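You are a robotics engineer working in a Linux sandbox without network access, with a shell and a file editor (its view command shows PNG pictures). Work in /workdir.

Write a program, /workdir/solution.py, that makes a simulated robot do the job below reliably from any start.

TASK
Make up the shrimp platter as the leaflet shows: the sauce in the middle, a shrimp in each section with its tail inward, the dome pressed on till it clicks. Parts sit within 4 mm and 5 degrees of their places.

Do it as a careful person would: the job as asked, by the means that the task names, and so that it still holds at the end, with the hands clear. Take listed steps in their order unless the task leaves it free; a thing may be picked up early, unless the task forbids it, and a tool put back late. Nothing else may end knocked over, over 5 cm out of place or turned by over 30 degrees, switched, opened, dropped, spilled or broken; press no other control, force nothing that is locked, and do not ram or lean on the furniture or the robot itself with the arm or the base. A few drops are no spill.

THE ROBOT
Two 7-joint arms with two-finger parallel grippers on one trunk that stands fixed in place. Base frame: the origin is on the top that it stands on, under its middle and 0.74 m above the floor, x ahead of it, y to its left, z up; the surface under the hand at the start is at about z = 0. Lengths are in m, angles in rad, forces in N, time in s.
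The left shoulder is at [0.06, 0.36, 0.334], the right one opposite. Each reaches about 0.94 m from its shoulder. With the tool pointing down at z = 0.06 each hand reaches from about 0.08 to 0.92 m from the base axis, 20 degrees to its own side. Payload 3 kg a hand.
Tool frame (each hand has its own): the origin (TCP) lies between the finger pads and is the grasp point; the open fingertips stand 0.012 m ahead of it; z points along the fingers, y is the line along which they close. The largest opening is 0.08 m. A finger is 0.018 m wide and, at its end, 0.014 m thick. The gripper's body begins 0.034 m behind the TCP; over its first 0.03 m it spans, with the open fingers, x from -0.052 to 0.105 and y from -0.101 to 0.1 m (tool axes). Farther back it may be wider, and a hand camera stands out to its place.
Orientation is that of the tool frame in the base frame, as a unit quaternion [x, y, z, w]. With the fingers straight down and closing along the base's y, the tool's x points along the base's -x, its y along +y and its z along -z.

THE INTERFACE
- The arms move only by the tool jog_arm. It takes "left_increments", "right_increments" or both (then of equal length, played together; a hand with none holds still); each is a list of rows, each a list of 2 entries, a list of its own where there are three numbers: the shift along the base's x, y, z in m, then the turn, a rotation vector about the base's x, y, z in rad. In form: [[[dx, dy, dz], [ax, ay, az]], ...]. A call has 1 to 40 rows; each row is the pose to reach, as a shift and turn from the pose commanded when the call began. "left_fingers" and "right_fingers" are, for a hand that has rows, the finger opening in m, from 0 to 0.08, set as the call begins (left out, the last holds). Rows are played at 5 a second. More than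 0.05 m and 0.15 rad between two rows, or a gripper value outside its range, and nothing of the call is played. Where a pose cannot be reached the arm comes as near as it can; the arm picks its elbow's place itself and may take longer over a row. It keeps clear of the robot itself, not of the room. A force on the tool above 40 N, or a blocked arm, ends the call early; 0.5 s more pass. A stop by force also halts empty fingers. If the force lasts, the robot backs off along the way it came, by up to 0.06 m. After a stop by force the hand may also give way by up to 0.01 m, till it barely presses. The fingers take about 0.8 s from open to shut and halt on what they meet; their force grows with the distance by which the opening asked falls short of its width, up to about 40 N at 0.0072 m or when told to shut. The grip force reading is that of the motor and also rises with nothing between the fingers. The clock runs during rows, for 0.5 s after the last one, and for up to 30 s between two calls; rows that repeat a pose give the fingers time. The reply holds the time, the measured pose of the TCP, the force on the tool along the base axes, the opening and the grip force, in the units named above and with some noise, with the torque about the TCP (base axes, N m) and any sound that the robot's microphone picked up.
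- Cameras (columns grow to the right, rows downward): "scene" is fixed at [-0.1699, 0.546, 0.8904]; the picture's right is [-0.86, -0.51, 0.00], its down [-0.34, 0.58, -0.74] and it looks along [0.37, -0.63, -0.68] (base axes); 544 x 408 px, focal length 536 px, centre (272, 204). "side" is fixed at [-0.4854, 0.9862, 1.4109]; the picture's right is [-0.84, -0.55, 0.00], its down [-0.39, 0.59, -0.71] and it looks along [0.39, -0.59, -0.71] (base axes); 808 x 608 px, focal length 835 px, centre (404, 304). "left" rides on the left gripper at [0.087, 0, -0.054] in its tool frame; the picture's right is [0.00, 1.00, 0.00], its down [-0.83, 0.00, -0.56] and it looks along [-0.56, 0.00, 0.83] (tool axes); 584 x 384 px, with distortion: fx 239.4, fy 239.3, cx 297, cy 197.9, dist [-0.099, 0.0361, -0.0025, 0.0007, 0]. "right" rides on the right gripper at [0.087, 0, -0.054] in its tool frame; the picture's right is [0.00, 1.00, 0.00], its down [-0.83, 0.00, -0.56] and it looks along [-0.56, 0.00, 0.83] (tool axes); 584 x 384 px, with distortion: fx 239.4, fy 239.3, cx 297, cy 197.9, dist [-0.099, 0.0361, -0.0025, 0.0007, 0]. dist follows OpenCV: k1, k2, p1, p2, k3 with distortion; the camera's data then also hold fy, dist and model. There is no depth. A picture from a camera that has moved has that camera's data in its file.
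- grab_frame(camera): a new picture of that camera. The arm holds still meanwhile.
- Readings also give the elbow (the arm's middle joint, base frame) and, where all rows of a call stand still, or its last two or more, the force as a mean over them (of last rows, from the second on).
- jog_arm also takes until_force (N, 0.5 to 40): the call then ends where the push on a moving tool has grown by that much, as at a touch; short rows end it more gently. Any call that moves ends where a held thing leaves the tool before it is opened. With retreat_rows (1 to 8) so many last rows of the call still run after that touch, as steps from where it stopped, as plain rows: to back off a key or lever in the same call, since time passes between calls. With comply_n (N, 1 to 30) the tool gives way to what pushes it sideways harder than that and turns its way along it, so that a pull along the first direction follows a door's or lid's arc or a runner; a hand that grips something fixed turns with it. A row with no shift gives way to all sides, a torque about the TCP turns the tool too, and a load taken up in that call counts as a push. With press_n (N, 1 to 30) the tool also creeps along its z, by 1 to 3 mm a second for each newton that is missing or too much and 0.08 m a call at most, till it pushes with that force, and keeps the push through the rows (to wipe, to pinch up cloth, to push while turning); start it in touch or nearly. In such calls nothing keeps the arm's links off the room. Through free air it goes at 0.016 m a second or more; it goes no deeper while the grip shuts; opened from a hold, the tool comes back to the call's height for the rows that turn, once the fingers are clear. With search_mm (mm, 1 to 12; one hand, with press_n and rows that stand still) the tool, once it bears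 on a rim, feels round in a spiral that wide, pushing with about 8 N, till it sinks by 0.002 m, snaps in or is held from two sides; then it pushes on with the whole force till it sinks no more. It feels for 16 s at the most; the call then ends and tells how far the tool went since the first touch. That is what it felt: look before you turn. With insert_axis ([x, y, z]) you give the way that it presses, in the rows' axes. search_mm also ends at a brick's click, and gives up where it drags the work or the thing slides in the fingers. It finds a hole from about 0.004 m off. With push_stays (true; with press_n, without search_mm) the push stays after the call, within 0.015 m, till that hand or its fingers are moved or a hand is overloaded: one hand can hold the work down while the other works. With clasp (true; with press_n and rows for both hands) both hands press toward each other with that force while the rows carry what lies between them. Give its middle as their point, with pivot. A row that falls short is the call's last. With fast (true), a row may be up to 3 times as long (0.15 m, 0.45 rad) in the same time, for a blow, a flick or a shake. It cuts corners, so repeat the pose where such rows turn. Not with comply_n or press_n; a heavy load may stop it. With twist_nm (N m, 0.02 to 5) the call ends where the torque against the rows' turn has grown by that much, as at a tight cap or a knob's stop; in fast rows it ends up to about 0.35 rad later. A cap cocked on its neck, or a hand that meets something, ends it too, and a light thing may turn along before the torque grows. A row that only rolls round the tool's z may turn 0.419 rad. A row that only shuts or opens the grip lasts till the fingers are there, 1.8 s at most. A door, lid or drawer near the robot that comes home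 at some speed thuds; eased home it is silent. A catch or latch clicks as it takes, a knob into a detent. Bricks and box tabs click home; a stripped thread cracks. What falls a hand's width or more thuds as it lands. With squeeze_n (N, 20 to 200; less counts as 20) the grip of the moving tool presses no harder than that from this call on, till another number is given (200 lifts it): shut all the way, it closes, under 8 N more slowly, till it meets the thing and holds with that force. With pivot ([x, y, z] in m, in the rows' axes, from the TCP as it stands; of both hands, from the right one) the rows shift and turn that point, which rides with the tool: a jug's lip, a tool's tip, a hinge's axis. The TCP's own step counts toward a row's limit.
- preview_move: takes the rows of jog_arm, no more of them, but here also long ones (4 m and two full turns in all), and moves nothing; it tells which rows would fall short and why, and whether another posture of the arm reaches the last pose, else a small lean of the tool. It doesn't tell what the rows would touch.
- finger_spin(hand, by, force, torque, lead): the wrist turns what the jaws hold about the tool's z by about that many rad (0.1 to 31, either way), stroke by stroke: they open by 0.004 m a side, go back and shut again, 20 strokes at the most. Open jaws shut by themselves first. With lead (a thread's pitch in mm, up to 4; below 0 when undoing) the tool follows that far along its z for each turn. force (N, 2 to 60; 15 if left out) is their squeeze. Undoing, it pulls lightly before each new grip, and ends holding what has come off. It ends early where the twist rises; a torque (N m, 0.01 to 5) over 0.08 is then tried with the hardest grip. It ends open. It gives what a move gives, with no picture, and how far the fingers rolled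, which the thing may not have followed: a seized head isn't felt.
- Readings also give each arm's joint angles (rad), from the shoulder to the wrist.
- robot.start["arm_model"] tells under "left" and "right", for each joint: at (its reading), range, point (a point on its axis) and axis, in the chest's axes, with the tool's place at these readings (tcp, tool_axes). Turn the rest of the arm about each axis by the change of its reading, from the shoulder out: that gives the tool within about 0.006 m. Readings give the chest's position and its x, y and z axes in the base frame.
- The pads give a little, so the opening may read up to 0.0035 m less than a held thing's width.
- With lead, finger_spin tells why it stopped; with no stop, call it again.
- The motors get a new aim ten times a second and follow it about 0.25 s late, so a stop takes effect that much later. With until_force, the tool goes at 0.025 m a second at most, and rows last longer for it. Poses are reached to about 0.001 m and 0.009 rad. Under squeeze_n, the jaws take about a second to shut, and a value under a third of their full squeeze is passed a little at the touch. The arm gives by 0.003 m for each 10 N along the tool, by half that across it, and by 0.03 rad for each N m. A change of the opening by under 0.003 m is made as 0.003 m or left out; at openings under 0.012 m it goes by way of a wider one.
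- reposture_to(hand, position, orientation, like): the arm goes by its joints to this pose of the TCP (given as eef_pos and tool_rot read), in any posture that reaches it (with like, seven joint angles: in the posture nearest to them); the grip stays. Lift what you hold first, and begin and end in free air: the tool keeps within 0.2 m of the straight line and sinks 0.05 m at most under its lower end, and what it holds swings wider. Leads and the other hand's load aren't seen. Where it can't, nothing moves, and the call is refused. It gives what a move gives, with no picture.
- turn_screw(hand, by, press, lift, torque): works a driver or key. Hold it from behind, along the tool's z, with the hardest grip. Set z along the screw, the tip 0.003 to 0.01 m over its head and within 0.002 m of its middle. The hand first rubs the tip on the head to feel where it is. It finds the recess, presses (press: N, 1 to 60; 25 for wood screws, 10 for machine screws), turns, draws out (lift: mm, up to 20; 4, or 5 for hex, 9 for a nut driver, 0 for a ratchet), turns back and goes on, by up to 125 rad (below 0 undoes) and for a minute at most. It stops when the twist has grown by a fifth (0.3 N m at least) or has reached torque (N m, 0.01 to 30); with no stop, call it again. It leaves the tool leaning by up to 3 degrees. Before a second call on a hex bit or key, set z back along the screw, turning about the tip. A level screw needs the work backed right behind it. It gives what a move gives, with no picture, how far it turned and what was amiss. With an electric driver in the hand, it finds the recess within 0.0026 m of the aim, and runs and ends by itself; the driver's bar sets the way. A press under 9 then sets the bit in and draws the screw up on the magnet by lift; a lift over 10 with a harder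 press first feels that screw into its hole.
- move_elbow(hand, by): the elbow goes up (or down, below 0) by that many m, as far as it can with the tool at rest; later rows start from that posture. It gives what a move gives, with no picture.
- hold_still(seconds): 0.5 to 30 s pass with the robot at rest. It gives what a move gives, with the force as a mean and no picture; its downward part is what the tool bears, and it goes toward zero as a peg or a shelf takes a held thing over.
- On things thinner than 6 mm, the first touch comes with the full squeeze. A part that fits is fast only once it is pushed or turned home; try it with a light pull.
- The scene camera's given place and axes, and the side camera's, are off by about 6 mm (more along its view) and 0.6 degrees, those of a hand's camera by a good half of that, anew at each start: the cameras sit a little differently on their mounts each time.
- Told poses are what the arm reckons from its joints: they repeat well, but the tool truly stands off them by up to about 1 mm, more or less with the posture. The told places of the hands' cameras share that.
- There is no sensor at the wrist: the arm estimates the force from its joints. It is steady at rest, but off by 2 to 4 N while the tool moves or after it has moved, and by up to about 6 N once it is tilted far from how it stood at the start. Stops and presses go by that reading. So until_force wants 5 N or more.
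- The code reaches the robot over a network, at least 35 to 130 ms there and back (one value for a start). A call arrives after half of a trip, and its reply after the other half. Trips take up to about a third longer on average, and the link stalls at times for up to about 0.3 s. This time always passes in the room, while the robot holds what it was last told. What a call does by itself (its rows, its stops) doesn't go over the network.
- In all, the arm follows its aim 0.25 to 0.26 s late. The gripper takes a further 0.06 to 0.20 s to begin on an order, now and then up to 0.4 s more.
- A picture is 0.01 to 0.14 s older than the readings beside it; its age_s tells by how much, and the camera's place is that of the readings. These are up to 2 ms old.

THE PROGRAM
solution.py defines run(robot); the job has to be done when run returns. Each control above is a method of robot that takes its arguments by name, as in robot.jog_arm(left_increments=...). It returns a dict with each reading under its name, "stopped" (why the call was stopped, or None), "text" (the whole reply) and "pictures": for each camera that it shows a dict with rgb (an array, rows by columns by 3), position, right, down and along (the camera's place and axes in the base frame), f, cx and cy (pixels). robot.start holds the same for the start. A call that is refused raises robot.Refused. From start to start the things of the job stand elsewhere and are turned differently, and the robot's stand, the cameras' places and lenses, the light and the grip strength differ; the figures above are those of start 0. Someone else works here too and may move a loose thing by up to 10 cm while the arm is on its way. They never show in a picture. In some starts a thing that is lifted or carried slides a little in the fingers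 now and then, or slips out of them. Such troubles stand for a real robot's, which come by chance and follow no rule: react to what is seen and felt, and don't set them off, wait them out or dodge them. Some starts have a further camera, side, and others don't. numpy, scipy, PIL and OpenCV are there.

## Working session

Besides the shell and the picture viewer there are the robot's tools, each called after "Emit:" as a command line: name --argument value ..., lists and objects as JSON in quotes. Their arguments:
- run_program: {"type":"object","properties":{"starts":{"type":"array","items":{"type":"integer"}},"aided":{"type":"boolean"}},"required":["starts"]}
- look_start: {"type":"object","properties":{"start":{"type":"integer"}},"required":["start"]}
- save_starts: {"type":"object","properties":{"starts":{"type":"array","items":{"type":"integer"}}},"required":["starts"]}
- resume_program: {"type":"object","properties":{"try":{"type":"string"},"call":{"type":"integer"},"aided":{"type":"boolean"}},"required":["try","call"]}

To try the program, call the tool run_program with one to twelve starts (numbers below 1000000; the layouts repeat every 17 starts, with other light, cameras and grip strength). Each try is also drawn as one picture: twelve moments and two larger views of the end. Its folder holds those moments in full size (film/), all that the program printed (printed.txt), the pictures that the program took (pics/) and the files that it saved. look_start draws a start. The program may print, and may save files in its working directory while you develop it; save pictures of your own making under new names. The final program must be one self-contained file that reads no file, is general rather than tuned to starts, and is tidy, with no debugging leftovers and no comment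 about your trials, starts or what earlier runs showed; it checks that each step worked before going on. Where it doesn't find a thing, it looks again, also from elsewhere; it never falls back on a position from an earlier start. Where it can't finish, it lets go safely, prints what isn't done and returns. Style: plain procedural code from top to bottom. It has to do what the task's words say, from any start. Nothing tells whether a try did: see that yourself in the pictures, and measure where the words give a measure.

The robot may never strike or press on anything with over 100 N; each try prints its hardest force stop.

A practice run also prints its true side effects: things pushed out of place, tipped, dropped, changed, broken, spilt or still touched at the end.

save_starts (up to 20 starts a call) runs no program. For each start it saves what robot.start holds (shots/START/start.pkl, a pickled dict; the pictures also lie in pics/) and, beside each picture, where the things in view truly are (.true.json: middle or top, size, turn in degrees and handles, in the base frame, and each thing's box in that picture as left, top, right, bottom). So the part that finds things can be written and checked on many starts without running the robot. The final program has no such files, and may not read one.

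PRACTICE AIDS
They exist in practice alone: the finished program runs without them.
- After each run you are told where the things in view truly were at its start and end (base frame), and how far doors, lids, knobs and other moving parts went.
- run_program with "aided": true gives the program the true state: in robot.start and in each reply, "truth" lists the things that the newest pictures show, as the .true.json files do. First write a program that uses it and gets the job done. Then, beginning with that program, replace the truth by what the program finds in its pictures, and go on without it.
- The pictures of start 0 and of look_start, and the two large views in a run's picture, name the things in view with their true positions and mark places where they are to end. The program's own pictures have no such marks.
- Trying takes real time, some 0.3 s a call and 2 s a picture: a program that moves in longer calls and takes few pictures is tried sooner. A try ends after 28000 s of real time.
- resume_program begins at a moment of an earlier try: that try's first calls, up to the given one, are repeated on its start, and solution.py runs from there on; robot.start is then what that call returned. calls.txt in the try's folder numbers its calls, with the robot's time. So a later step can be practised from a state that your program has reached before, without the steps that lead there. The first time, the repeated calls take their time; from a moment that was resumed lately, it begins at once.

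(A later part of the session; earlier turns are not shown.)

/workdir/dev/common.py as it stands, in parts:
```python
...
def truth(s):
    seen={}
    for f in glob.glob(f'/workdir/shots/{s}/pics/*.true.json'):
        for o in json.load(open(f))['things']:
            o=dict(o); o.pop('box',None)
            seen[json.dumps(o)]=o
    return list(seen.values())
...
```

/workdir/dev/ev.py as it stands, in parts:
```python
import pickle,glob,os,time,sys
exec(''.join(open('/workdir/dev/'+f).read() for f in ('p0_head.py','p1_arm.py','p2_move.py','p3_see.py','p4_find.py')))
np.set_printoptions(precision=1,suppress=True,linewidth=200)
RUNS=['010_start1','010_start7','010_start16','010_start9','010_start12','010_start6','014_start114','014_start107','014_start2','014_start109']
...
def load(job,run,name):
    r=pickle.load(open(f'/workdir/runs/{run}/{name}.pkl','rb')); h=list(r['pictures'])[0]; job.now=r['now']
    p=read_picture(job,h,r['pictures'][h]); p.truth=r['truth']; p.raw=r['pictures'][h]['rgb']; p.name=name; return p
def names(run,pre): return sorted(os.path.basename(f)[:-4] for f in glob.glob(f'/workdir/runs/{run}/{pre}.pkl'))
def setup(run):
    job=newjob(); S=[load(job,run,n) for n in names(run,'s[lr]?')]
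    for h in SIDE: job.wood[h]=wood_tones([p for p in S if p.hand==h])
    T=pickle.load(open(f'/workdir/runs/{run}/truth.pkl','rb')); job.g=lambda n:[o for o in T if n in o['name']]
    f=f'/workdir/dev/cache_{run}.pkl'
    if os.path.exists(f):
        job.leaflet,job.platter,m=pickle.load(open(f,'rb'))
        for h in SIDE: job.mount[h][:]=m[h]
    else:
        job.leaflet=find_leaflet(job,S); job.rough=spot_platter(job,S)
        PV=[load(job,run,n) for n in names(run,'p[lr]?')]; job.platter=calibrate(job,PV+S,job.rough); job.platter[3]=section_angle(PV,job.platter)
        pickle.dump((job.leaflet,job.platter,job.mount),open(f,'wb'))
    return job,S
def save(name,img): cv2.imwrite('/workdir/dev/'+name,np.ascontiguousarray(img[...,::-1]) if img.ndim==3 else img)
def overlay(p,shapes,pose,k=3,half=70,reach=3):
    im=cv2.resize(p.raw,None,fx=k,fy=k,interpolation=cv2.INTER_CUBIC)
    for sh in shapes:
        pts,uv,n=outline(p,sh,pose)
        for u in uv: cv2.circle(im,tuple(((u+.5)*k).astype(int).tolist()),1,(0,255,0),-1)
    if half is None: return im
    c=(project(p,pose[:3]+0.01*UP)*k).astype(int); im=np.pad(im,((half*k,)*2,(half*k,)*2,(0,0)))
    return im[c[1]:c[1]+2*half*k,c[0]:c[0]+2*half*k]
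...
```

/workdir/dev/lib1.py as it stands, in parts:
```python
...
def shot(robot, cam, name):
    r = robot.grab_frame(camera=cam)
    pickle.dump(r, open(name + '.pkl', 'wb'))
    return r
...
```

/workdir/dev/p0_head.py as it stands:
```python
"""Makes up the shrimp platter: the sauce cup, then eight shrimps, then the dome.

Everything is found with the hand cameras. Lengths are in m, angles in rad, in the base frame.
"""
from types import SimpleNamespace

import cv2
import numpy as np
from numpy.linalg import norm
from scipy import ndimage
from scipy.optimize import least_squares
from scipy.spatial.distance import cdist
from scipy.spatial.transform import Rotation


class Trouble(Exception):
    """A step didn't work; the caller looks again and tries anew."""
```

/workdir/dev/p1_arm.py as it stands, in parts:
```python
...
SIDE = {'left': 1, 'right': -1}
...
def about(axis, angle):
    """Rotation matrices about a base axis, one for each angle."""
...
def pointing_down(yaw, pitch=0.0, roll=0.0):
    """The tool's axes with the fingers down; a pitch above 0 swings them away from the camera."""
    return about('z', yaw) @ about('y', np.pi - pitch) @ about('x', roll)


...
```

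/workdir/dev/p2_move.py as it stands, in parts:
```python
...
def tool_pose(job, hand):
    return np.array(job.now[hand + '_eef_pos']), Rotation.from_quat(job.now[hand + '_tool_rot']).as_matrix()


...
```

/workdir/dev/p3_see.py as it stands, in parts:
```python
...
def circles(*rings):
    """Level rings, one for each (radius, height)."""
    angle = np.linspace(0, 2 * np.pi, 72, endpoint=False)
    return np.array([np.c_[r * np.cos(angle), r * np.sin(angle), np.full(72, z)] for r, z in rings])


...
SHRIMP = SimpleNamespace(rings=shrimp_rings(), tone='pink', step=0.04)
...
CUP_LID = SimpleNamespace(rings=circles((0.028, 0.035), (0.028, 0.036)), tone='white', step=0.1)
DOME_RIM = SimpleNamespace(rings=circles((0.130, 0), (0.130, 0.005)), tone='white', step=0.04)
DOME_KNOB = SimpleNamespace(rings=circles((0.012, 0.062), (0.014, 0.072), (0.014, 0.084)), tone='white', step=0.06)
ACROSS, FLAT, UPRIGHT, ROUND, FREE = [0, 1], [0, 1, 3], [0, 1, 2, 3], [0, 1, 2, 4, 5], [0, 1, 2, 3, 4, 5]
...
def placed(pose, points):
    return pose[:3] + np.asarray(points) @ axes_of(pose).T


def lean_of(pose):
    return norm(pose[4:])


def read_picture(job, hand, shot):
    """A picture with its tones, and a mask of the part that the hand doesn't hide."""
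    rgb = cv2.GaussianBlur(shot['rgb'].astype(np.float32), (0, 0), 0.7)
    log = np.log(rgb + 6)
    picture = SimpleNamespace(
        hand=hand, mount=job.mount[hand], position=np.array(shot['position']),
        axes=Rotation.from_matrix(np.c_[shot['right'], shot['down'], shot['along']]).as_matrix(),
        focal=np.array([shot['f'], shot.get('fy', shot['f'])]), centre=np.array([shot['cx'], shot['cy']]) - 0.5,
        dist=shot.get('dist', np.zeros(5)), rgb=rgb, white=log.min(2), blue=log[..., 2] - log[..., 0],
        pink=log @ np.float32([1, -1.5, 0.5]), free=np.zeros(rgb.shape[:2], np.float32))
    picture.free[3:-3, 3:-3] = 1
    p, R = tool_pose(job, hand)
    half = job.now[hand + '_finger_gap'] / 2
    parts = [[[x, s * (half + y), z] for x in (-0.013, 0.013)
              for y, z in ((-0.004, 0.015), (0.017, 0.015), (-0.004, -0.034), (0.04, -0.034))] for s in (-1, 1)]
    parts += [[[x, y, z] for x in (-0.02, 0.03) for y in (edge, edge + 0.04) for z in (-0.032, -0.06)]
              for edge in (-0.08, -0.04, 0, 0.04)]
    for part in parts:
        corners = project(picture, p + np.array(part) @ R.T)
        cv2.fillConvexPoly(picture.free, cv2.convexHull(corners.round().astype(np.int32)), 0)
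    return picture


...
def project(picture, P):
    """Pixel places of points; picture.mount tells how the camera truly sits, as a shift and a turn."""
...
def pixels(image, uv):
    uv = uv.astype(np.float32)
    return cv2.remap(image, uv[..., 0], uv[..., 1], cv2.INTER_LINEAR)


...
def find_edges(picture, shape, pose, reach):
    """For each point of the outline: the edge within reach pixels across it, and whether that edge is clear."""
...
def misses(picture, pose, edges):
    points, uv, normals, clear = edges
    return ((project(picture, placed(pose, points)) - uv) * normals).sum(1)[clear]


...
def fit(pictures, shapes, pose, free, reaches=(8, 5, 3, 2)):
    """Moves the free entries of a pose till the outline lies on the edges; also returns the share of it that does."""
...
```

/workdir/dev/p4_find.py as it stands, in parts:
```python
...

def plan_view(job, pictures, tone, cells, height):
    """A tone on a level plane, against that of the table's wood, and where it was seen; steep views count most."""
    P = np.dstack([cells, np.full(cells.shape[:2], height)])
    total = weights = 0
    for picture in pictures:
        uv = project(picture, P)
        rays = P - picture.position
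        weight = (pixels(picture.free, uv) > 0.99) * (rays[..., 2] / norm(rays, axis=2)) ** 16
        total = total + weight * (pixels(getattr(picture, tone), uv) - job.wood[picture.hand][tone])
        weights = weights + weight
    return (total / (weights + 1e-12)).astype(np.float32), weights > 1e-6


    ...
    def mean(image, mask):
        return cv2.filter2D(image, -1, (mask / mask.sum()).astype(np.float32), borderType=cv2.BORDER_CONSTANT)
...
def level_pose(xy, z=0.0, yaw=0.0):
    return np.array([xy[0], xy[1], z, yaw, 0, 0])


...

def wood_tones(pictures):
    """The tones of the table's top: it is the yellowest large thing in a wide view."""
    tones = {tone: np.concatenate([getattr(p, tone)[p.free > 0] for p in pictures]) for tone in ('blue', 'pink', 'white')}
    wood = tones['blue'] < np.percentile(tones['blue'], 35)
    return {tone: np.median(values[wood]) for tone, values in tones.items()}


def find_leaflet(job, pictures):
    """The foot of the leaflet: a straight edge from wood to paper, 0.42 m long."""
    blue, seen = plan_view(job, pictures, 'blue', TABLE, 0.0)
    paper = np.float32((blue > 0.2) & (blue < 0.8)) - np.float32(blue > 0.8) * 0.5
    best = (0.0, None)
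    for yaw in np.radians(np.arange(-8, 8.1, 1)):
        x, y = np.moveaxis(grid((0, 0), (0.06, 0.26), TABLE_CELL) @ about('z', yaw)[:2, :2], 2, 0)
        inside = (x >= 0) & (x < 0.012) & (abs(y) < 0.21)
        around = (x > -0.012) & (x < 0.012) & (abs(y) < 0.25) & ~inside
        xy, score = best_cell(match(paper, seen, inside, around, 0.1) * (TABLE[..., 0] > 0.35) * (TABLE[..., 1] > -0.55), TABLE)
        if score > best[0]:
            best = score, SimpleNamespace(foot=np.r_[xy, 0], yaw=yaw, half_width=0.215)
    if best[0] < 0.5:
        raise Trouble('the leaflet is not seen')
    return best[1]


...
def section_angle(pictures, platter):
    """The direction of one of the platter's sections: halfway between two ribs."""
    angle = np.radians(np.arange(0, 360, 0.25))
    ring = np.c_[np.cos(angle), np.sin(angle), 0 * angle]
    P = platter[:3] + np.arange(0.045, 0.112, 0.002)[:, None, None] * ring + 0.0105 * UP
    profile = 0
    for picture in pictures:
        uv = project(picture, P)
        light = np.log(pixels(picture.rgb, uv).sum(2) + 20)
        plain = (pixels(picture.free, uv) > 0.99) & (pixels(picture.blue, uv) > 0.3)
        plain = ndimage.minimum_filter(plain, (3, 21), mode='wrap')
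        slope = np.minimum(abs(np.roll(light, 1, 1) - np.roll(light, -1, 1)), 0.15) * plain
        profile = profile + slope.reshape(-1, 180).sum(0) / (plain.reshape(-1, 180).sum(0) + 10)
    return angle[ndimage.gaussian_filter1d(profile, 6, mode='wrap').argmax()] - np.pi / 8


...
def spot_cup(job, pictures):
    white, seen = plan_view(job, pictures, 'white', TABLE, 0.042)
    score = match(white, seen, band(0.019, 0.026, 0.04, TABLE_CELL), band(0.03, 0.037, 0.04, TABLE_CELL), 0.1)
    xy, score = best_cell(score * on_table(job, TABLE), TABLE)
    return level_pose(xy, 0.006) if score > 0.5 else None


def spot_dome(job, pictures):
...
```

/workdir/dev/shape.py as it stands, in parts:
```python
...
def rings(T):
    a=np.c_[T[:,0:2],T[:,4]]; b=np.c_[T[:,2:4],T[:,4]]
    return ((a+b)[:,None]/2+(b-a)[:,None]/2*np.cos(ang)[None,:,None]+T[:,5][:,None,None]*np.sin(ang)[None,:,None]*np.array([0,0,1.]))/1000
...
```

View /workdir/dev/m1.png

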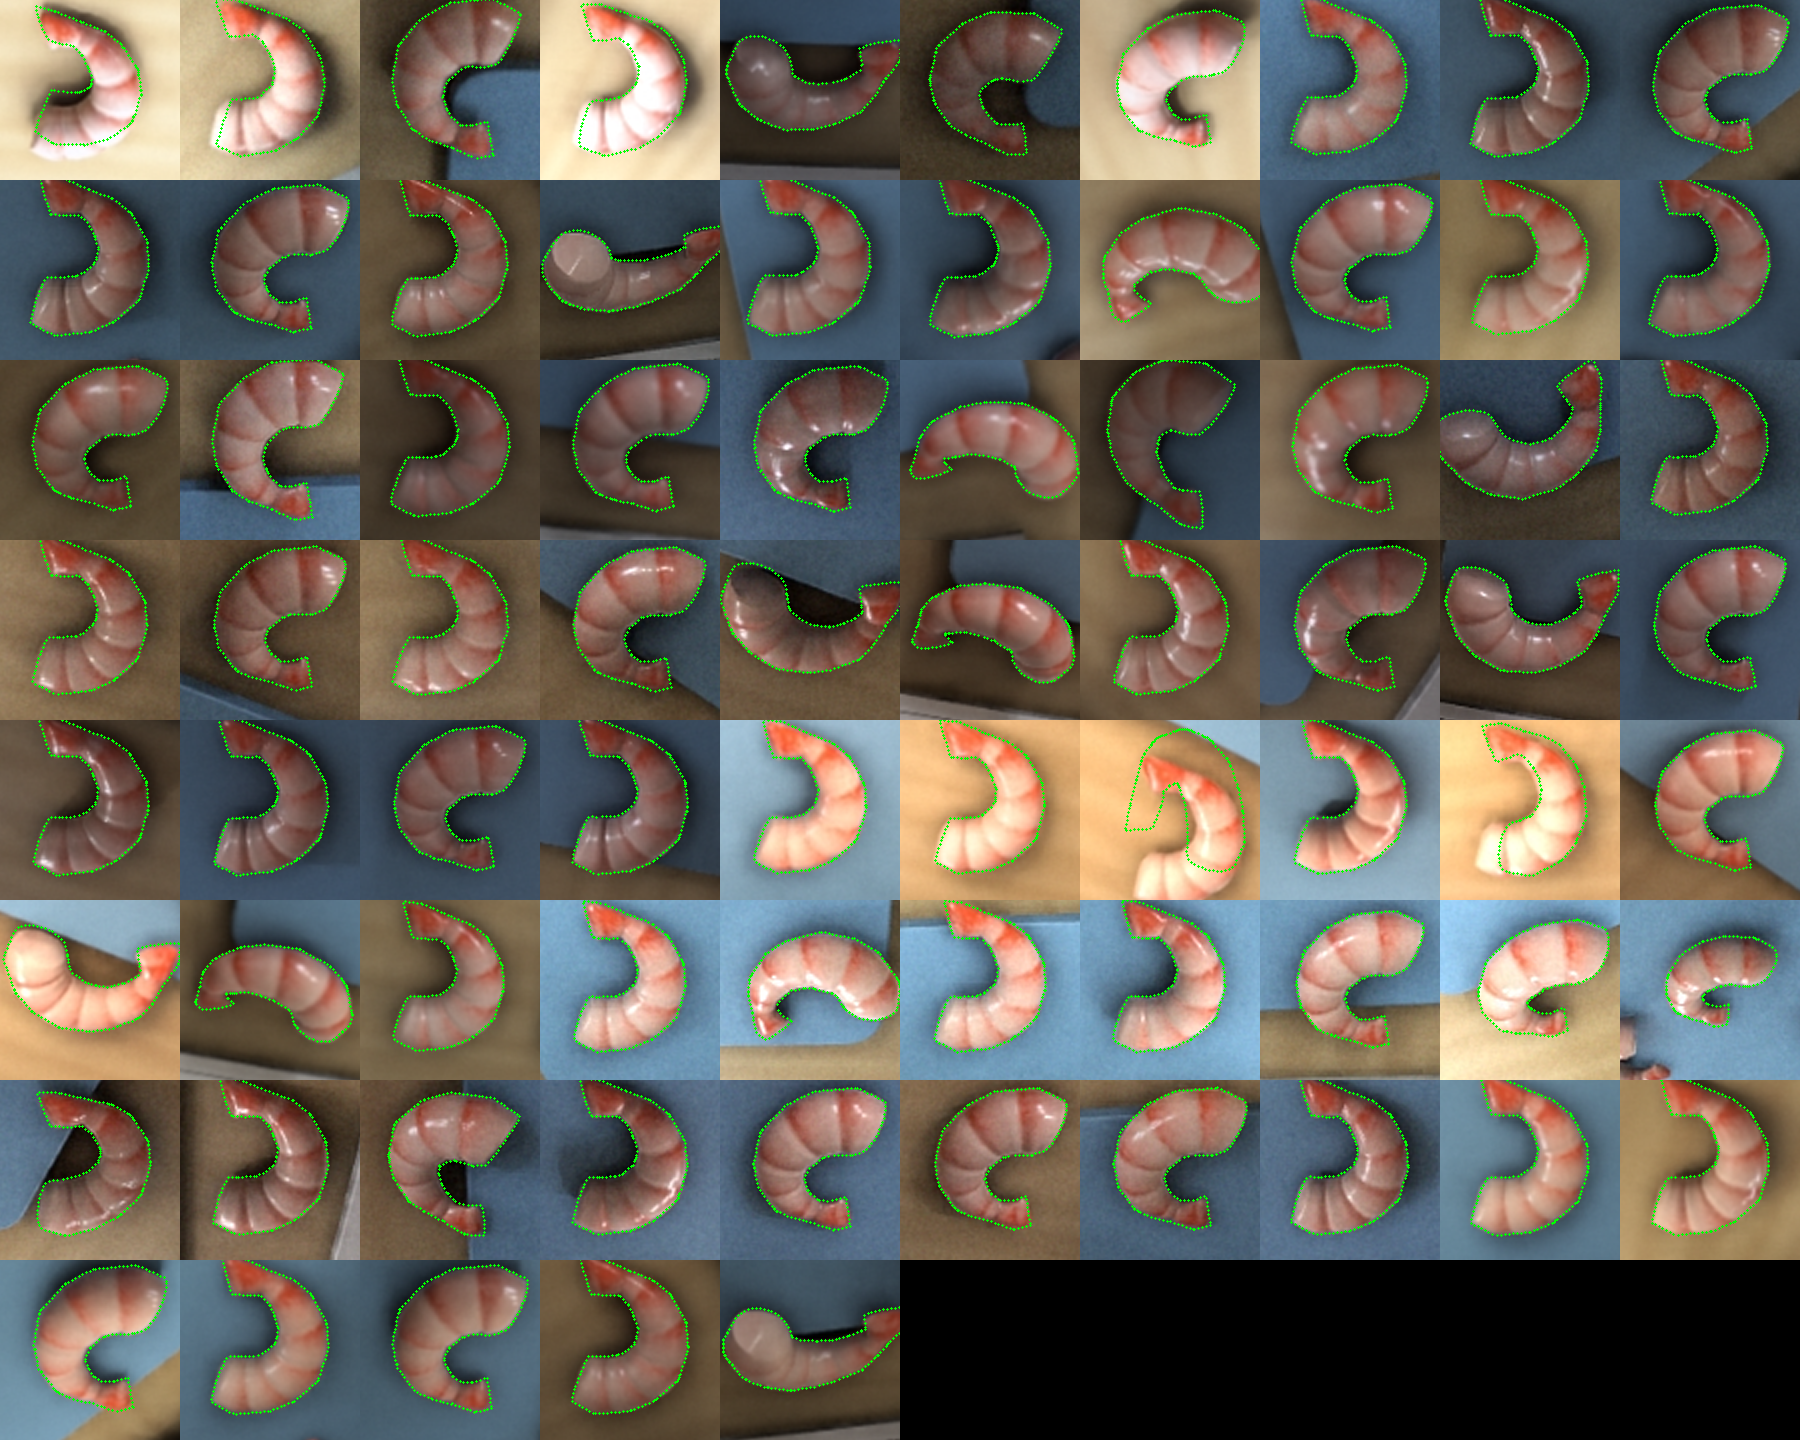

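```bash
cd /workdir/dev; python - <<'E'
from ev import *
for run,ns in (('010_start1',(0,1,3,6)),('014_start114',(1,2,4))):
    job,S=setup(run); C=job.g('cooked')
    for n in ns:
        p=load(job,run,f'h{n}'); o=C[n]; pose=level_pose(o['centre'],0,np.radians(o['yaw']))
        mid=SHRIMP.rings.mean(1)[[0,1,2,3,4,5,6,8,10]]+[0,0,.006]
        v=pixels(p.rgb,project(p,placed(pose,mid))[None])[0].astype(int)
        w=pixels(p.rgb,project(p,placed(pose,[[.04,0,0],[0,.035,0],[-.04,0,0]]))[None])[0].astype(int)
        print(run,n,*[','.join(map(str,a)) for a in v],'| wood',*[','.join(map(str,a)) for a in w])
for run in RUNS:
    job,S=setup(run); out=[]
    for h in SIDE:
        px=np.concatenate([p.rgb[(p.free>0)&(abs(p.blue-job.wood[h]['blue'])<0.1)] for p in S if p.hand==h]); px=px[(px[:,0]<220)&(px[:,0]>70)]
        l=np.log(px+6); out+=[np.median(l[:,0]-l[:,1]),np.median(l[:,1]-l[:,2])]
    print(run,np.round(out,2).tolist())
E
```

```text
010_start1 0 175,145,133 228,176,170 225,171,165 248,229,229 254,237,239 251,209,203 247,195,187 182,94,83 237,114,87 | wood 243,228,195 244,228,190 240,222,183
010_start1 1 254,254,251 244,204,192 235,196,184 248,217,208 210,151,137 230,193,182 229,162,146 249,149,124 244,131,105 | wood 192,174,140 147,130,98 195,178,140
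010_start1 3 254,254,254 252,224,219 254,232,228 254,254,254 245,187,180 254,224,220 251,198,190 251,165,142 252,161,134 | wood 252,233,194 231,211,175 241,217,176
010_start1 6 195,175,143 213,176,174 233,205,204 242,194,187 245,219,218 244,220,218 237,196,191 241,200,187 230,158,131 | wood 175,156,124 201,176,141 232,215,178
014_start114 1 239,192,146 254,239,207 254,230,196 254,236,206 254,211,176 254,213,179 253,211,177 252,181,145 253,146,110 | wood 168,126,84 222,173,117 239,186,125
014_start114 2 234,186,137 254,244,207 253,231,192 254,240,204 252,212,175 254,212,175 254,210,174 252,183,147 250,142,104 | wood 166,124,86 218,170,113 161,193,214
014_start114 4 251,219,168 254,253,223 254,250,215 254,252,221 251,215,177 254,242,203 254,232,193 253,205,164 254,186,144 | wood 218,170,117 227,176,118 254,206,140
010_start1 [0.10000000149011612, 0.25, 0.14000000059604645, 0.2199999988079071]
010_start7 [0.15000000596046448, 0.28999999165534973, 0.1899999976158142, 0.3100000023841858]
010_start16 [0.14000000059604645, 0.2800000011920929, 0.1599999964237213, 0.30000001192092896]
010_start9 [0.1599999964237213, 0.2800000011920929, 0.15000000596046448, 0.23999999463558197]
010_start12 [0.18000000715255737, 0.3100000023841858, 0.2199999988079071, 0.3100000023841858]
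010_start6 [0.18000000715255737, 0.2800000011920929, 0.20999999344348907, 0.2800000011920929]
014_start114 [0.25, 0.3700000047683716, 0.17000000178813934, 0.33000001311302185]
014_start107 [0.12999999523162842, 0.30000001192092896, 0.12999999523162842, 0.28999999165534973]
014_start2 [0.18000000715255737, 0.30000001192092896, 0.15000000596046448, 0.28999999165534973]
014_start109 [0.17000000178813934, 0.3499999940395355, 0.18000000715255737, 0.33000001311302185]
```

```bash
cd /workdir/dev; python - <<'E'
s=open('p3_see.py').read()
old=s[s.index('def read_picture'):s.index("    picture.free[3:-3")]
new='''def read_picture(job, hand, shot):
    """A picture with its tones against the table's wood, and a mask of the part that the hand doesn't hide."""
    rgb = cv2.GaussianBlur(shot['rgb'].astype(np.float32), (0, 0), 0.7)
    log = np.log(rgb + 6)
    if hand not in job.wood:
        yellow = (log[..., 0] - log[..., 2])[:260]
        job.wood[hand] = np.median(log[:260][yellow > np.percentile(yellow, 65)], 0)
    red, green, blue = np.moveaxis(log - job.wood[hand], 2, 0)
    red += np.clip((rgb[..., 0] - 235) / 15, 0, 1) * np.maximum(green - red, 0)  # red is the first to burn out
    picture = SimpleNamespace(
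        mount=job.mount[hand], position=np.array(shot['position']),
        axes=Rotation.from_matrix(np.c_[shot['right'], shot['down'], shot['along']]).as_matrix(),
        focal=np.array([shot['f'], shot.get('fy', shot['f'])]), centre=np.array([shot['cx'], shot['cy']]) - 0.5,
        dist=shot.get('dist', np.zeros(5)), rgb=rgb, white=log.min(2) - job.wood[hand].min(), blue=blue - red,
        pink=red - 1.5 * green + 0.5 * blue, free=np.zeros(rgb.shape[:2], np.float32))
'''
s=s.replace(old,new); open('p3_see.py','w').write(s)
s=open('p4_find.py').read()
s=s.replace("(pixels(getattr(picture, tone), uv) - job.wood[picture.hand][tone])","pixels(getattr(picture, tone), uv)")
s=s.replace('''def plan_view(job, pictures, tone, cells, height):
    """A tone on a level plane, against that of the table's wood, and where''','''def plan_view(pictures, tone, cells, height):
    """A tone on a level plane, and where''').replace("plan_view(job, ","plan_view(")
s=s.replace(s[s.index('def wood_tones'):s.index('def find_leaflet')],'')
s=s.replace("(pixels(picture.blue, uv) > 0.3)","(pixels(picture.blue, uv) > 0.8)")
open('p4_find.py','w').write(s)
s=open('ev.py').read()
s=s.replace("S=[load(job,run,n) for n in names(run,'s[lr]?')]\n    for h in SIDE: job.wood[h]=wood_tones([p for p in S if p.hand==h])","S=[load(job,run,n) for n in 'sl1 sl0 sl2 sr1 sr0 sr2'.split()]")
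s=s.replace("p.name=name;","p.name=name; p.hand=h; p.tool=tool_pose(job,h);")
open('ev.py','w').write(s)
E
rm cache_*; python ev.py; python ev3.py
```

```text
010_start1 leaf [5.5 3. ] 0 plat [ 1.  -1.8] 0.0 mount [-0.8 -0.4  1.5  2.   2.2  4.5] [-1.8 -3.4 -2.5  2.2 -0.5 -5. ] cup [ 2. -1.] dome [2. 0.]
     0.96:3/0 0.88:2/5 0.88:3/1 0.85:3/0 0.85:1/3 0.85:1/9 0.85:3/2 0.85:1/7 0.64:X(0.37,-0.32) 0.63:X(0.37,-0.44) 0.63:X(0.24,-0.31) t 2.3 3.3
010_start7 leaf [-1.5  3. ] -1 plat [-0.1  0.3] 0.2 mount [-1.3 -0.5  6.5  7.5  3.4 10.2] [ 0.3  1.3 -2.1 -2.5  1.  -3.8] cup [0. 0.] dome [1. 1.]
     0.96:1/0 0.96:1/-2 0.96:0/6 0.94:1/1 0.92:4/-6 0.91:2/9 0.89:1/7 0.83:2/9 0.67:X(0.16,0.63) 0.62:X(0.19,-0.36) 0.61:X(0.32,-0.37) t 2.1 3.1
010_start16 leaf [3.5 7. ] 0 plat [0.2 0.1] 0.2 mount [-2.  -3.7  8.6  2.4 -2.1  1. ] [ 1.2 -2.6  4.  -2.2 -2.   6.5] cup [-1.  0.] dome [0. 0.]
     0.96:1/-2 0.96:0/-1 0.96:4/-3 0.95:1/6 0.91:2/2 0.91:1/4 0.91:1/8 0.90:2/1 0.61:X(0.37,-0.49) 0.61:X(0.37,-0.37) 0.61:X(0.37,-0.42) t 2.3 3.2
010_start9 leaf [-1.5  3. ] 1 plat [-0.7  1. ] 0.2 mount [ 1.6  0.6  5.4 -7.1 -2.5 -1.1] [-1.3 -0.6  2.9  0.5 -2.7  0.8] cup [-1.  1.] dome [0. 3.]
     0.96:1/-3 0.91:2/7 0.91:2/10 0.90:4/1 0.88:2/-6 0.88:1/2 0.87:1/7 0.87:1/7 0.67:X(0.57,-0.66) 0.66:X(0.37,-0.33) 0.66:X(0.26,-0.10) t 2.1 3.1
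010_start12 leaf [ 4.5 -1. ] 0 plat [ 1.2 -1. ] -0.2 mount [ 1.  -0.3  2.8  1.5  3.   2.1] [-0.1 -1.2  2.1  0.6  1.8 -0.7] cup [1. 5.] dome [2. 1.]
     0.96:1/-1 0.96:1/3 0.92:2/6 0.92:1/2 0.92:2/2 0.90:3/7 0.85:2/7 0.85:3/-13 0.70:X(0.17,0.63) 0.62:X(0.37,-0.60) 0.61:X(0.37,-0.54) t 2.2 3.0
010_start6 leaf [-1.5 -3. ] 0 plat [0.1 0.2] 0.5 mount [ 6.  -0.4  3.5 -4.9  0.4  6.5] [ 0.6  2.6 -0.4 -1.4  5.   0.6] cup [0. 0.] dome [1. 1.]
     0.96:0/3 0.96:1/5 0.96:1/4 0.94:2/1 0.90:3/6 0.90:0/1 0.90:3/2 0.89:4/7 0.71:X(0.48,-0.09) 0.64:X(0.24,-0.31) 0.62:X(0.37,-0.38) t 2.1 3.1
014_start114 leaf [ -1.5 -27. ] 0 plat [-0.2 -1.5] -0.2 mount [ 2.2  2.  -2.8  1.5 -5.1 -2.3] [-1.6  0.9 -3.8 -0.6  0.9 -0.6] cup [1. 3.] dome [0. 1.]
     0.96:2/-1 0.96:1/3 0.90:2/6 0.89:2/7 0.87:2/7 0.85:4/2 0.85:4/2 0.85:0/-13 0.63:X(0.37,-0.54) 0.62:X(0.24,-0.54) 0.62:X(0.37,-0.60) t 2.1 3.1
014_start107 leaf [ 1.5 -3. ] 0 plat [ 0.6 -1.2] 0.0 mount [-2.  -0.9 -3.4 -2.9 -6.   1.1] [-1.5  0.1 -8.3  3.6  4.5 -1.2] cup [2. 0.] dome [1. 0.]
     0.96:2/-1 0.95:3/-2 0.95:2/3 0.93:3/-5 0.92:3/7 0.92:0/6 0.90:1/8 0.87:3/1 0.65:X(0.16,0.63) 0.63:X(0.44,-0.10) 0.62:X(0.37,-0.49) t 2.0 3.0
014_start2 leaf [ -1.5 -13. ] 0 plat [0.4 0.4] 0.0 mount [ 1.  -2.3  3.   5.4 -1.4  0.3] [-2.5 -0.9  7.2 -6.2 -4.3  4.3] cup [-1. -1.] dome [1. 0.]
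     0.97:1/1 0.96:0/0 0.96:1/7 0.92:3/-3 0.91:2/7 0.89:2/7 0.87:1/6 0.85:1/10 0.68:X(0.38,-0.20) 0.62:X(0.19,-0.36) 0.62:X(0.32,-0.49) t 2.1 3.1
014_start109 leaf [ 2.5 -1. ] 0 plat [-0.9 -0. ] 0.0 mount [ 2.   1.   3.7  3.7 -3.3 -5. ] [ 0.6 -3.8 -4.7 -0.6 -0.5  1.5] cup [0. 0.] dome [1. 1.]
     0.96:3/0 0.96:1/-2 0.95:0/6 0.94:2/1 0.92:2/-6 0.90:3/9 0.90:1/7 0.84:1/9 0.63:X(0.32,-0.37) 0.63:X(0.19,-0.49) 0.62:X(0.19,-0.36) t 2.3 3.1
010_start1
   0 0.87 [ 2.4 -2.2  0.1] yaw 0.4 lean 3/0 share 0.80 t 0.0
   4 0.85 [ 0.7 -2.5  0. ] yaw -1.2 lean 15/16 share 0.83 t 0.0
010_start7
010_start16
   0 0.94 [ 0.9 -0.9  2.5] yaw -1.0 lean 2/0 share 0.99 t 0.0
010_start9
   1 0.91 [-0.6  0.9  2.3] yaw -0.5 lean 2/0 share 0.93 t 0.0
   2 0.89 [-1.3  0.4  2.8] yaw 0.8 lean 1/0 share 0.93 t 0.1
   5 0.84 [-2.   0.4  2.7] yaw 1.1 lean 36/36 share 0.94 t 0.1
010_start12
   6 0.84 [ 2.4 -0.3  0.7] yaw -2.1 lean 11/14 share 0.81 t 0.1
010_start6
014_start114
   5 0.91 [-2.1 -0.4  1.9] yaw 0.2 lean 1/0 share 0.99 t 0.1
014_start107
   7 0.93 [-3.  -1.1 -1.8] yaw -0.8 lean 1/0 share 1.00 t 0.0
014_start2
014_start109
   5 0.97 [-1.4 -2.2  2.1] yaw -0.1 lean 1/0 share 0.99 t 0.0
flat 60 [-0.12 -0.72  0.65 -0.46  0.96  0.    0.98] [1.01 0.81 0.89 0.58 0.69 0.   0.04]
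tilt [-0.22 -0.25  0.94  0.67 16.5  18.    0.89] [1.15 0.97 0.65 1.37 8.01 7.42 0.06]
```

```bash
cd /workdir/dev; cat > ev4.py <<'E'
from ev import *
tiles=[]
for run in RUNS:
    job,S=setup(run); g=job.g; n=len(g('cooked'))
    out=[run]
    if os.path.exists(f'/workdir/runs/{run}/h{n}.pkl'):
        H=[load(job,run,f'{k}{n}') for k in 'hu']; o=g('cocktail')[0]
        for HH in (H,H[:1]):
            pose,sh=fit(HH,[CUP_LID],spot_cup(job,S),ROUND,(14,8,5,3,2))
            out+=['cup',(placed(pose,[0,0,.018])-o['centre'])*1000,'lean %.0f/%d %.2f'%(np.degrees(lean_of(pose)),o['tilt'],sh)]
    if os.path.exists(f'/workdir/runs/{run}/h{n+1}.pkl'):
        H=[load(job,run,f'{k}{n+1}') for k in 'hu']; o=g('dome')[0]
        for shp in ([DOME_RIM],[DOME_KNOB]):
            pose,sh=fit(H,shp,spot_dome(job,S),[0,1,2],(5,3,2))
            out+=['dome',(placed(pose,[0,0,.042])-o['centre'])*1000,'%.2f'%sh]
        tiles.append(overlay(H[0],[DOME_RIM,DOME_KNOB],level_pose(o['centre']),k=1,half=None) if len(tiles)%2 else H[0].raw)
    print(*out)
tiles+=[tiles[0]*0]*(-len(tiles)%3)
save('m1.png',np.vstack([np.hstack(tiles[i:i+3]) for i in range(0,9,3)]))
E
python ev4.py
```

```text
010_start1 cup [ 1.5  0.6 -0.9] lean 1/0 1.00 cup [ 1.7  1.  -1.2] lean 0/0 1.00 dome [ 1.2 -0.2  2.4] 0.97 dome [2.1 0.4 0.4] 0.61
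010_start7 cup [ 0.8 -0.4 -0.9] lean 1/0 1.00 cup [ 1.1 -0.5 -1.1] lean 1/0 1.00 dome [-0.6 -0.3  1. ] 0.96 dome [3.1 0.6 4. ] 0.88
010_start16 cup [ 0.3  1.1 -0.2] lean 1/0 1.00 cup [ 0.5  1.3 -0.4] lean 1/0 1.00 dome [0.6 0.9 1.9] 1.00 dome [-3.5  0.8  4.9] 0.79
010_start9 cup [-0.7  0.2  0.8] lean 1/0 1.00 cup [-0.8 -0.5  0.2] lean 1/0 1.00 dome [-1.6  0.8  2.3] 0.99 dome [1.5 2.2 3.9] 0.70
010_start12 cup [ 2.2  0.6 -0.1] lean 15/14 1.00 cup [ 2.5  1.1 -0.7] lean 15/14 1.00 dome [1.6 0.6 1.9] 1.00 dome [2.4 1.2 3.5] 0.80
010_start6 cup [ 1.   0.4 -0.2] lean 1/0 0.94 cup [ 1.5  0.7 -0.6] lean 1/0 0.89 dome [-0.3  0.5  1.4] 0.99 dome [2.9 0.8 4.3] 0.94
014_start114 cup [0.3 0.1 0.1] lean 15/14 1.00 cup [ 0.7  0.7 -0.6] lean 14/14 1.00 dome [ 0.8 -0.8  2.3] 0.98 dome [2.2 1.2 4.1] 0.81
014_start107 cup [ 0.3  1.  -0.8] lean 1/0 1.00 cup [-0.1  1.9 -1.6] lean 0/0 1.00 dome [-0.5 -0.3  2. ] 0.98 dome [0.6 2.6 5.3] 0.85
014_start2 cup [-1.2  1.1 -0.9] lean 1/0 1.00 cup [-1.3  1.7 -1.4] lean 0/0 1.00 dome [0.5 0.  1.4] 0.97 dome [-2.9 -2.9  5.2] 0.84
014_start109 cup [-0.1 -1.5  0.4] lean 2/0 1.00 cup [ 0.8 -2.  -0.4] lean 1/0 1.00 dome [ 0.1 -0.1  2. ] 0.96 dome [3.8 1.  5.3] 0.92
```

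View /workdir/dev/m1.png

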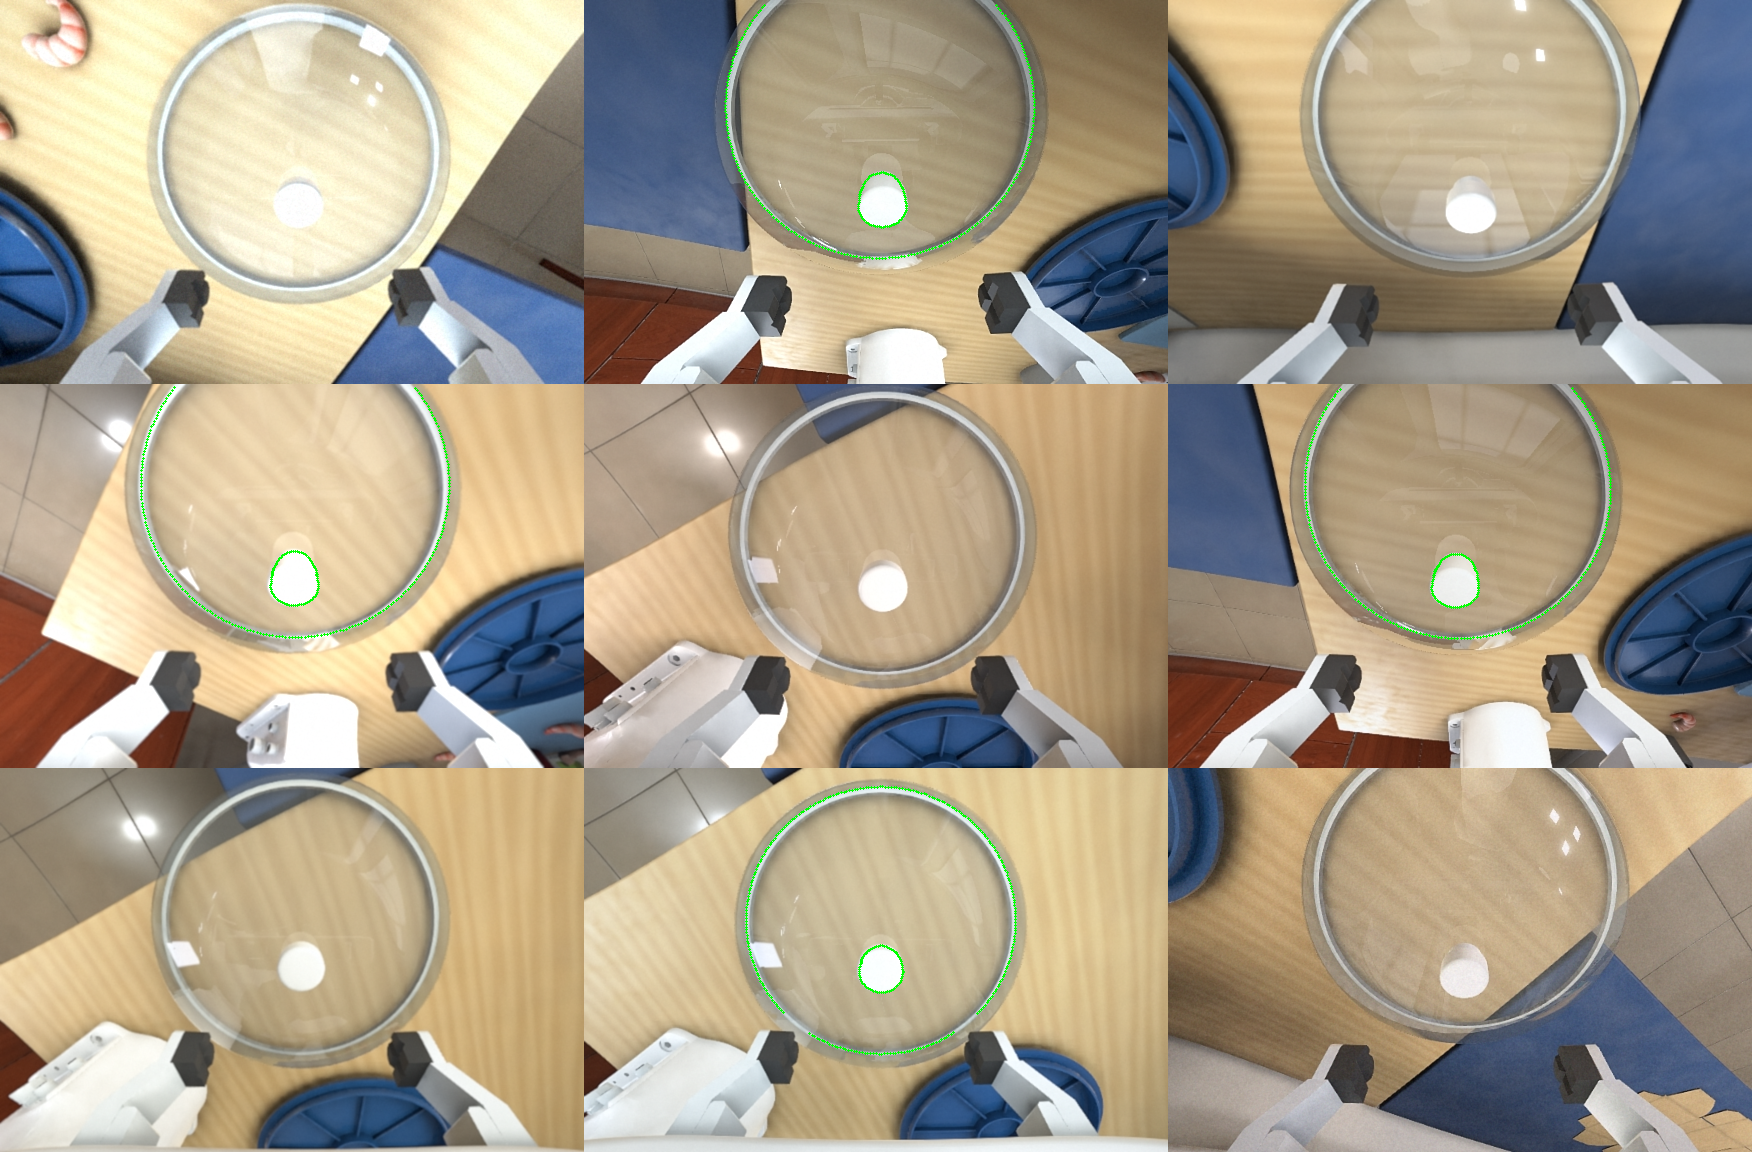

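```bash
cd /workdir/dev; cat > ev5.py <<'E'
from ev import *
np.set_printoptions(precision=2)
D=[]
for run in RUNS:
    job,S=setup(run); g=job.g; n=len(g('cooked'))
    D.append(([load(job,run,f'{k}{n+1}') for k in 'hu'],spot_dome(job,S)))
for r,top in ((0.130,0.005),(0.130,0.007),(0.130,0.009),(0.129,0.009),(0.131,0.005),(0.131,0.007)):
    sh=SimpleNamespace(rings=circles((r,0),(r,top)),tone='white',step=0.04)
    F=[fit(H,[sh],p,[0,1,2],(5,3,2)) for H,p in D]; F1=[fit(H[:1],[sh],p,[0,1,2],(5,3,2)) for H,p in D]
    print(r,top,np.mean([f[0][2] for f in F])*1000,np.mean([f[1] for f in F]),np.mean([f[0][2] for f in F1])*1000)
sh=SimpleNamespace(rings=circles((.13,0),(.13,.007)),tone='white',step=0.04)
P=[fit(H,[sh],p,[0,1,2],(5,3,2))[0] for H,p in D]
for rings in ([(.015,.064),(.015,.084)],[(.013,.064),(.015,.084)],[(.015,.068),(.015,.084)],[(.015,.072),(.015,.084)],[(.0155,.068),(.0155,.084)],[(.016,.068),(.0145,.084)],[(.016,.064),(.015,.084)]):
    sh=SimpleNamespace(rings=circles(*rings),tone='white',step=0.06)
    F=[fit(H,[sh],p,[0,1,2],(5,3,2)) for (H,_),p in zip(D,P)]
    print(rings,np.mean([(f[0]-p)[2] for f,p in zip(F,P)])*1000,np.mean([norm((f[0]-p)[:2]) for f,p in zip(F,P)])*1000,np.mean([f[1] for f in F]))
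# shell shoulder
for r,z in ((.125,.03),(.125,.04),(.12,.04),(.12,.05),(.115,.05),(.11,.055),(.11,.06),(.115,.06),(.105,.06)):
    sh=SimpleNamespace(rings=circles((r,z),(r,z+.001)),tone='white',step=-1)
    F=[np.median(abs(misses(h,p,find_edges(h,sh,p,2)))) for (H,_),p in zip(D,P) for h in H]
    print(r,z,np.mean(F))
from common import truth
for s in range(17):
    T=truth(s); d=[o for o in T if 'dome' in o['name']]; p=[o for o in T if 'blue shrimp' in o['name']]
    if d and p: d=np.array(d[0]['centre'][:2]); p=np.array(p[0]['centre'][:2]); c=np.array([.06,.36]); t=np.clip((c-d)@(p-d)/((p-d)@(p-d)),0,1); print(s,d,p,'to col %.3f path %.3f apart %.3f'%(norm(d-c),norm(d+t*(p-d)-c),norm(d-p)))
E
python ev5.py
```

```text
0.13 0.005 1.8631550131344523 0.979255875900997 1.819542080828937
0.13 0.007 -0.13926640464553022 0.979465864423506 -0.18016190916677954
0.13 0.009 -2.133880668492293 0.9799165769340759 -2.1809156379912715
0.129 0.009 -0.4593811641766506 0.9796992603759336 -0.6383328284033967
0.131 0.005 0.1891797425589859 0.9798089668467558 0.2777461084495695
0.131 0.007 -1.8118208113940986 0.9794110852938204 -1.7266796851204547
[(0.015, 0.064), (0.015, 0.084)] -3.5547947586972404 1.8946998507289083 0.8380089130840856
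[(0.013, 0.064), (0.015, 0.084)] -0.5629359799054704 0.9447405376786844 0.872820162644335
[(0.015, 0.068), (0.015, 0.084)] -2.290344457113589 0.7436494379766275 0.8562000441901058
[(0.015, 0.072), (0.015, 0.084)] -1.185542610663279 0.7340020750932995 0.8393605952438318
[(0.0155, 0.068), (0.0155, 0.084)] -5.62072784689478 2.290922540470587 0.8284557525109779
[(0.016, 0.068), (0.0145, 0.084)] -3.8170987893791017 2.2190656383668537 0.79192179080568
[(0.016, 0.064), (0.015, 0.084)] -5.978543116812831 3.79713270308643 0.738147820783501
0.125 0.03 1.0508119457175076
0.125 0.04 1.8315134318859905
0.12 0.04 1.3243832875368233
0.12 0.05 1.6127685543513532
0.115 0.05 1.474412458944484
0.11 0.055 1.5555822438933853
0.11 0.06 1.5135955983884422
0.115 0.06 1.5691571847541796
0.105 0.06 1.5980692519374784
0 [0.35 0.3 ] [ 0.36 -0.01] to col 0.293 path 0.293 apart 0.310
1 [0.28 0.49] [0.54 0.19] to col 0.258 path 0.258 apart 0.391
2 [0.32 0.51] [0.38 0.19] to col 0.297 path 0.279 apart 0.325
3 [0.35 0.51] [0.27 0.2 ] to col 0.332 path 0.244 apart 0.325
4 [0.32 0.42] [0.38 0.08] to col 0.268 path 0.268 apart 0.339
5 [0.33 0.44] [0.36 0.15] to col 0.280 path 0.276 apart 0.298
6 [0.39 0.5 ] [0.34 0.17] to col 0.361 path 0.307 apart 0.332
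7 [0.41 0.48] [0.32 0.13] to col 0.374 path 0.311 apart 0.361
8 [0.28 0.59] [0.34 0.28] to col 0.321 path 0.262 apart 0.325
9 [0.27 0.61] [0.37 0.28] to col 0.330 path 0.274 apart 0.347
10 [0.42 0.39] [0.37 0.08] to col 0.362 path 0.351 apart 0.314
11 [0.35 0.58] [0.41 0.28] to col 0.365 path 0.326 apart 0.309
12 [0.3  0.45] [0.26 0.15] to col 0.260 path 0.226 apart 0.303
13 [0.33 0.45] [0.38 0.14] to col 0.288 path 0.284 apart 0.315
14 [0.42 0.54] [0.35 0.18] to col 0.406 path 0.319 apart 0.365
15 [0.22 0.59] [0.35 0.29] to col 0.282 path 0.239 apart 0.324
16 [0.43 0.46] [0.37 0.13] to col 0.384 path 0.345 apart 0.340
```

```bash
cd /workdir/dev; python - <<'E'
s=open('p3_see.py').read()
s=s.replace("circles((0.130, 0), (0.130, 0.005))","circles((0.130, 0), (0.130, 0.007))").replace("circles((0.012, 0.062), (0.014, 0.072), (0.014, 0.084))","circles((0.013, 0.066), (0.015, 0.084))")
open('p3_see.py','w').write(s)
E
cat > bite.py <<'E'
from ev import *
Rg=SHRIMP.rings; k=np.linspace(0,11,89); 
D=ndimage.zoom(Rg,(89/12,1,1),order=1); N=D-D.mean(1,keepdims=True)
dt=np.gradient(D,axis=0); dr=np.roll(D,-1,1)-np.roll(D,1,1); n=np.cross(dt,dr); n/=norm(n,axis=2,keepdims=True); n*=np.sign((n*N).sum(2))[...,None]
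D=D.reshape(-1,3)*1000; n=n.reshape(-1,3)
def bite(d,lean,s,yc=0,opening=80,clear=2.5):
    # closing direction d, hand leans toward d+90 by lean, s = TCP offset along d+90
    R=pointing_down(np.radians(d-90),np.radians(lean)); u=about('z',np.radians(d+90))[:,0]; v=about('z',np.radians(d))[:,0]
    z=clear+12*np.cos(np.radians(lean))+9*abs(np.sin(np.radians(lean)))
    p=s*u+yc*v+[0,0,z]; Q=(D-p)@R; M=n@R
    b=(abs(Q[:,0])<8.5)&(Q[:,2]<11.5)&(abs(Q[:,1])<opening/2)
    if b.sum()<5: return None
    i=np.where(b)[0]; a,c=i[Q[i,1].argmin()],i[Q[i,1].argmax()]
    w=Q[c,1]-Q[a,1]; y0=(Q[c,1]+Q[a,1])/2
    ang=np.degrees(np.arccos(min(-M[a,1],M[c,1]))); line=np.degrees(np.arctan(norm((Q[c]-Q[a])[[0,2]])/w))
    op=min(opening,w+14); dy=abs(Q[:,1]-y0); f=(dy>op/2-1)&(dy<op/2+14+0.2*(12-Q[:,2]))
    cl=np.maximum(abs(Q[f,0])-9,Q[f,2]-12).min() if f.any() else 9
    return ang,line,w,p+y0*R[:,1],cl,-R[:,2]@u
if __name__=='__main__':
  for name,ds,yc,op in (('outer',range(105,211,15),0,80),('head',(0,-10,10),17,29),('back',(95,),7,30)):
    for d in ds:
        out=[]
        for lean in (-40,-30,-20,0,20,30,40):
            ok=[(s,b) for s in range(-26,27,2) if (b:=bite(d,lean,s,yc,op)) and b[0]<30 and b[1]<17 and b[4]>1.4]
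            out.append('%3d:'%lean+('%3d..%3d w%2.0f'%(ok[0][0],ok[-1][0],ok[len(ok)//2][1][2]) if ok else ' '*12))
        print(name,'%3d'%d,*out)
  print(bite(95,0,3.1,7.3,30,3.5),bite(180,20,0))
E
python bite.py
```

```text
outer 105 -40:  6..  6 w16 -30:             -20:  8..  8 w17   0:              20:              30:              40:            
outer 120 -40:  8.. 10 w14 -30: 10.. 12 w14 -20: 12.. 12 w14   0:              20:              30:              40:            
outer 135 -40:-10.. 12 w50 -30:-10.. 14 w51 -20: -8.. 14 w51   0:-12..  4 w51  20:-10..  8 w51  30: -8..  4 w51  40: -6..  4 w51
outer 150 -40: -4..  8 w52 -30: -4..  8 w52 -20: -4.. 10 w52   0:-12.. 12 w53  20: -8.. 10 w53  30: -6.. 12 w53  40:  0.. 12 w53
outer 165 -40: -4.. 16 w53 -30: -4.. 16 w53 -20:  0.. 18 w53   0:-12.. 20 w53  20: -8.. 14 w53  30: -2.. 16 w53  40:  0.. 18 w53
outer 180 -40: -8.. 16 w51 -30: -4.. 18 w53 -20:  6.. 20 w18   0:-10.. 20 w56  20: -8.. 24 w55  30: -6.. 22 w54  40: -4.. 20 w52
outer 195 -40: 12.. 20 w21 -30: 12.. 22 w21 -20:  8.. 22 w21   0: -4.. 24 w21  20:  0.. 26 w21  30: 16.. 26 w20  40: 14.. 24 w21
outer 210 -40:  6.. 22 w23 -30: -2.. 22 w23 -20: 12.. 22 w23   0: 16.. 24 w23  20: 12.. 26 w23  30: 10.. 22 w23  40: 10.. 24 w23
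head   0 -40:-20..-16 w20 -30:-22..-18 w20 -20:-24..-18 w20   0:-22..-14 w21  20:-20..-12 w21  30:-18..-12 w21  40:-16..-10 w21
head -10 -40:-18..-16 w20 -30:-20..-18 w20 -20:-20..-16 w20   0:-20..-14 w21  20:-16..-12 w20  30:-14..-10 w21  40:-14..-10 w20
head  10 -40:-24..-14 w21 -30:-24..-16 w20 -20:-26..-18 w20   0:-22..-14 w21  20:-20..-12 w21  30:-20..-10 w21  40:-20..-10 w21
back  95 -40:  8..  8 w17 -30:             -20:               0:              20:              30:              40: 12.. 12 w17
(np.float64(65.5241109967542), np.float64(11.8099317390457), np.float64(23.651918898840947), array([-3.7,  6.2, 15.5]), np.float64(-0.09117107724792106), np.float64(1.2246467991473535e-16)) (np.float64(21.80140948635181), np.float64(4.506444625687668), np.float64(52.075), array([ 0.5, -0. , 16.9]), 9, np.float64(0.3420201433256689))
```

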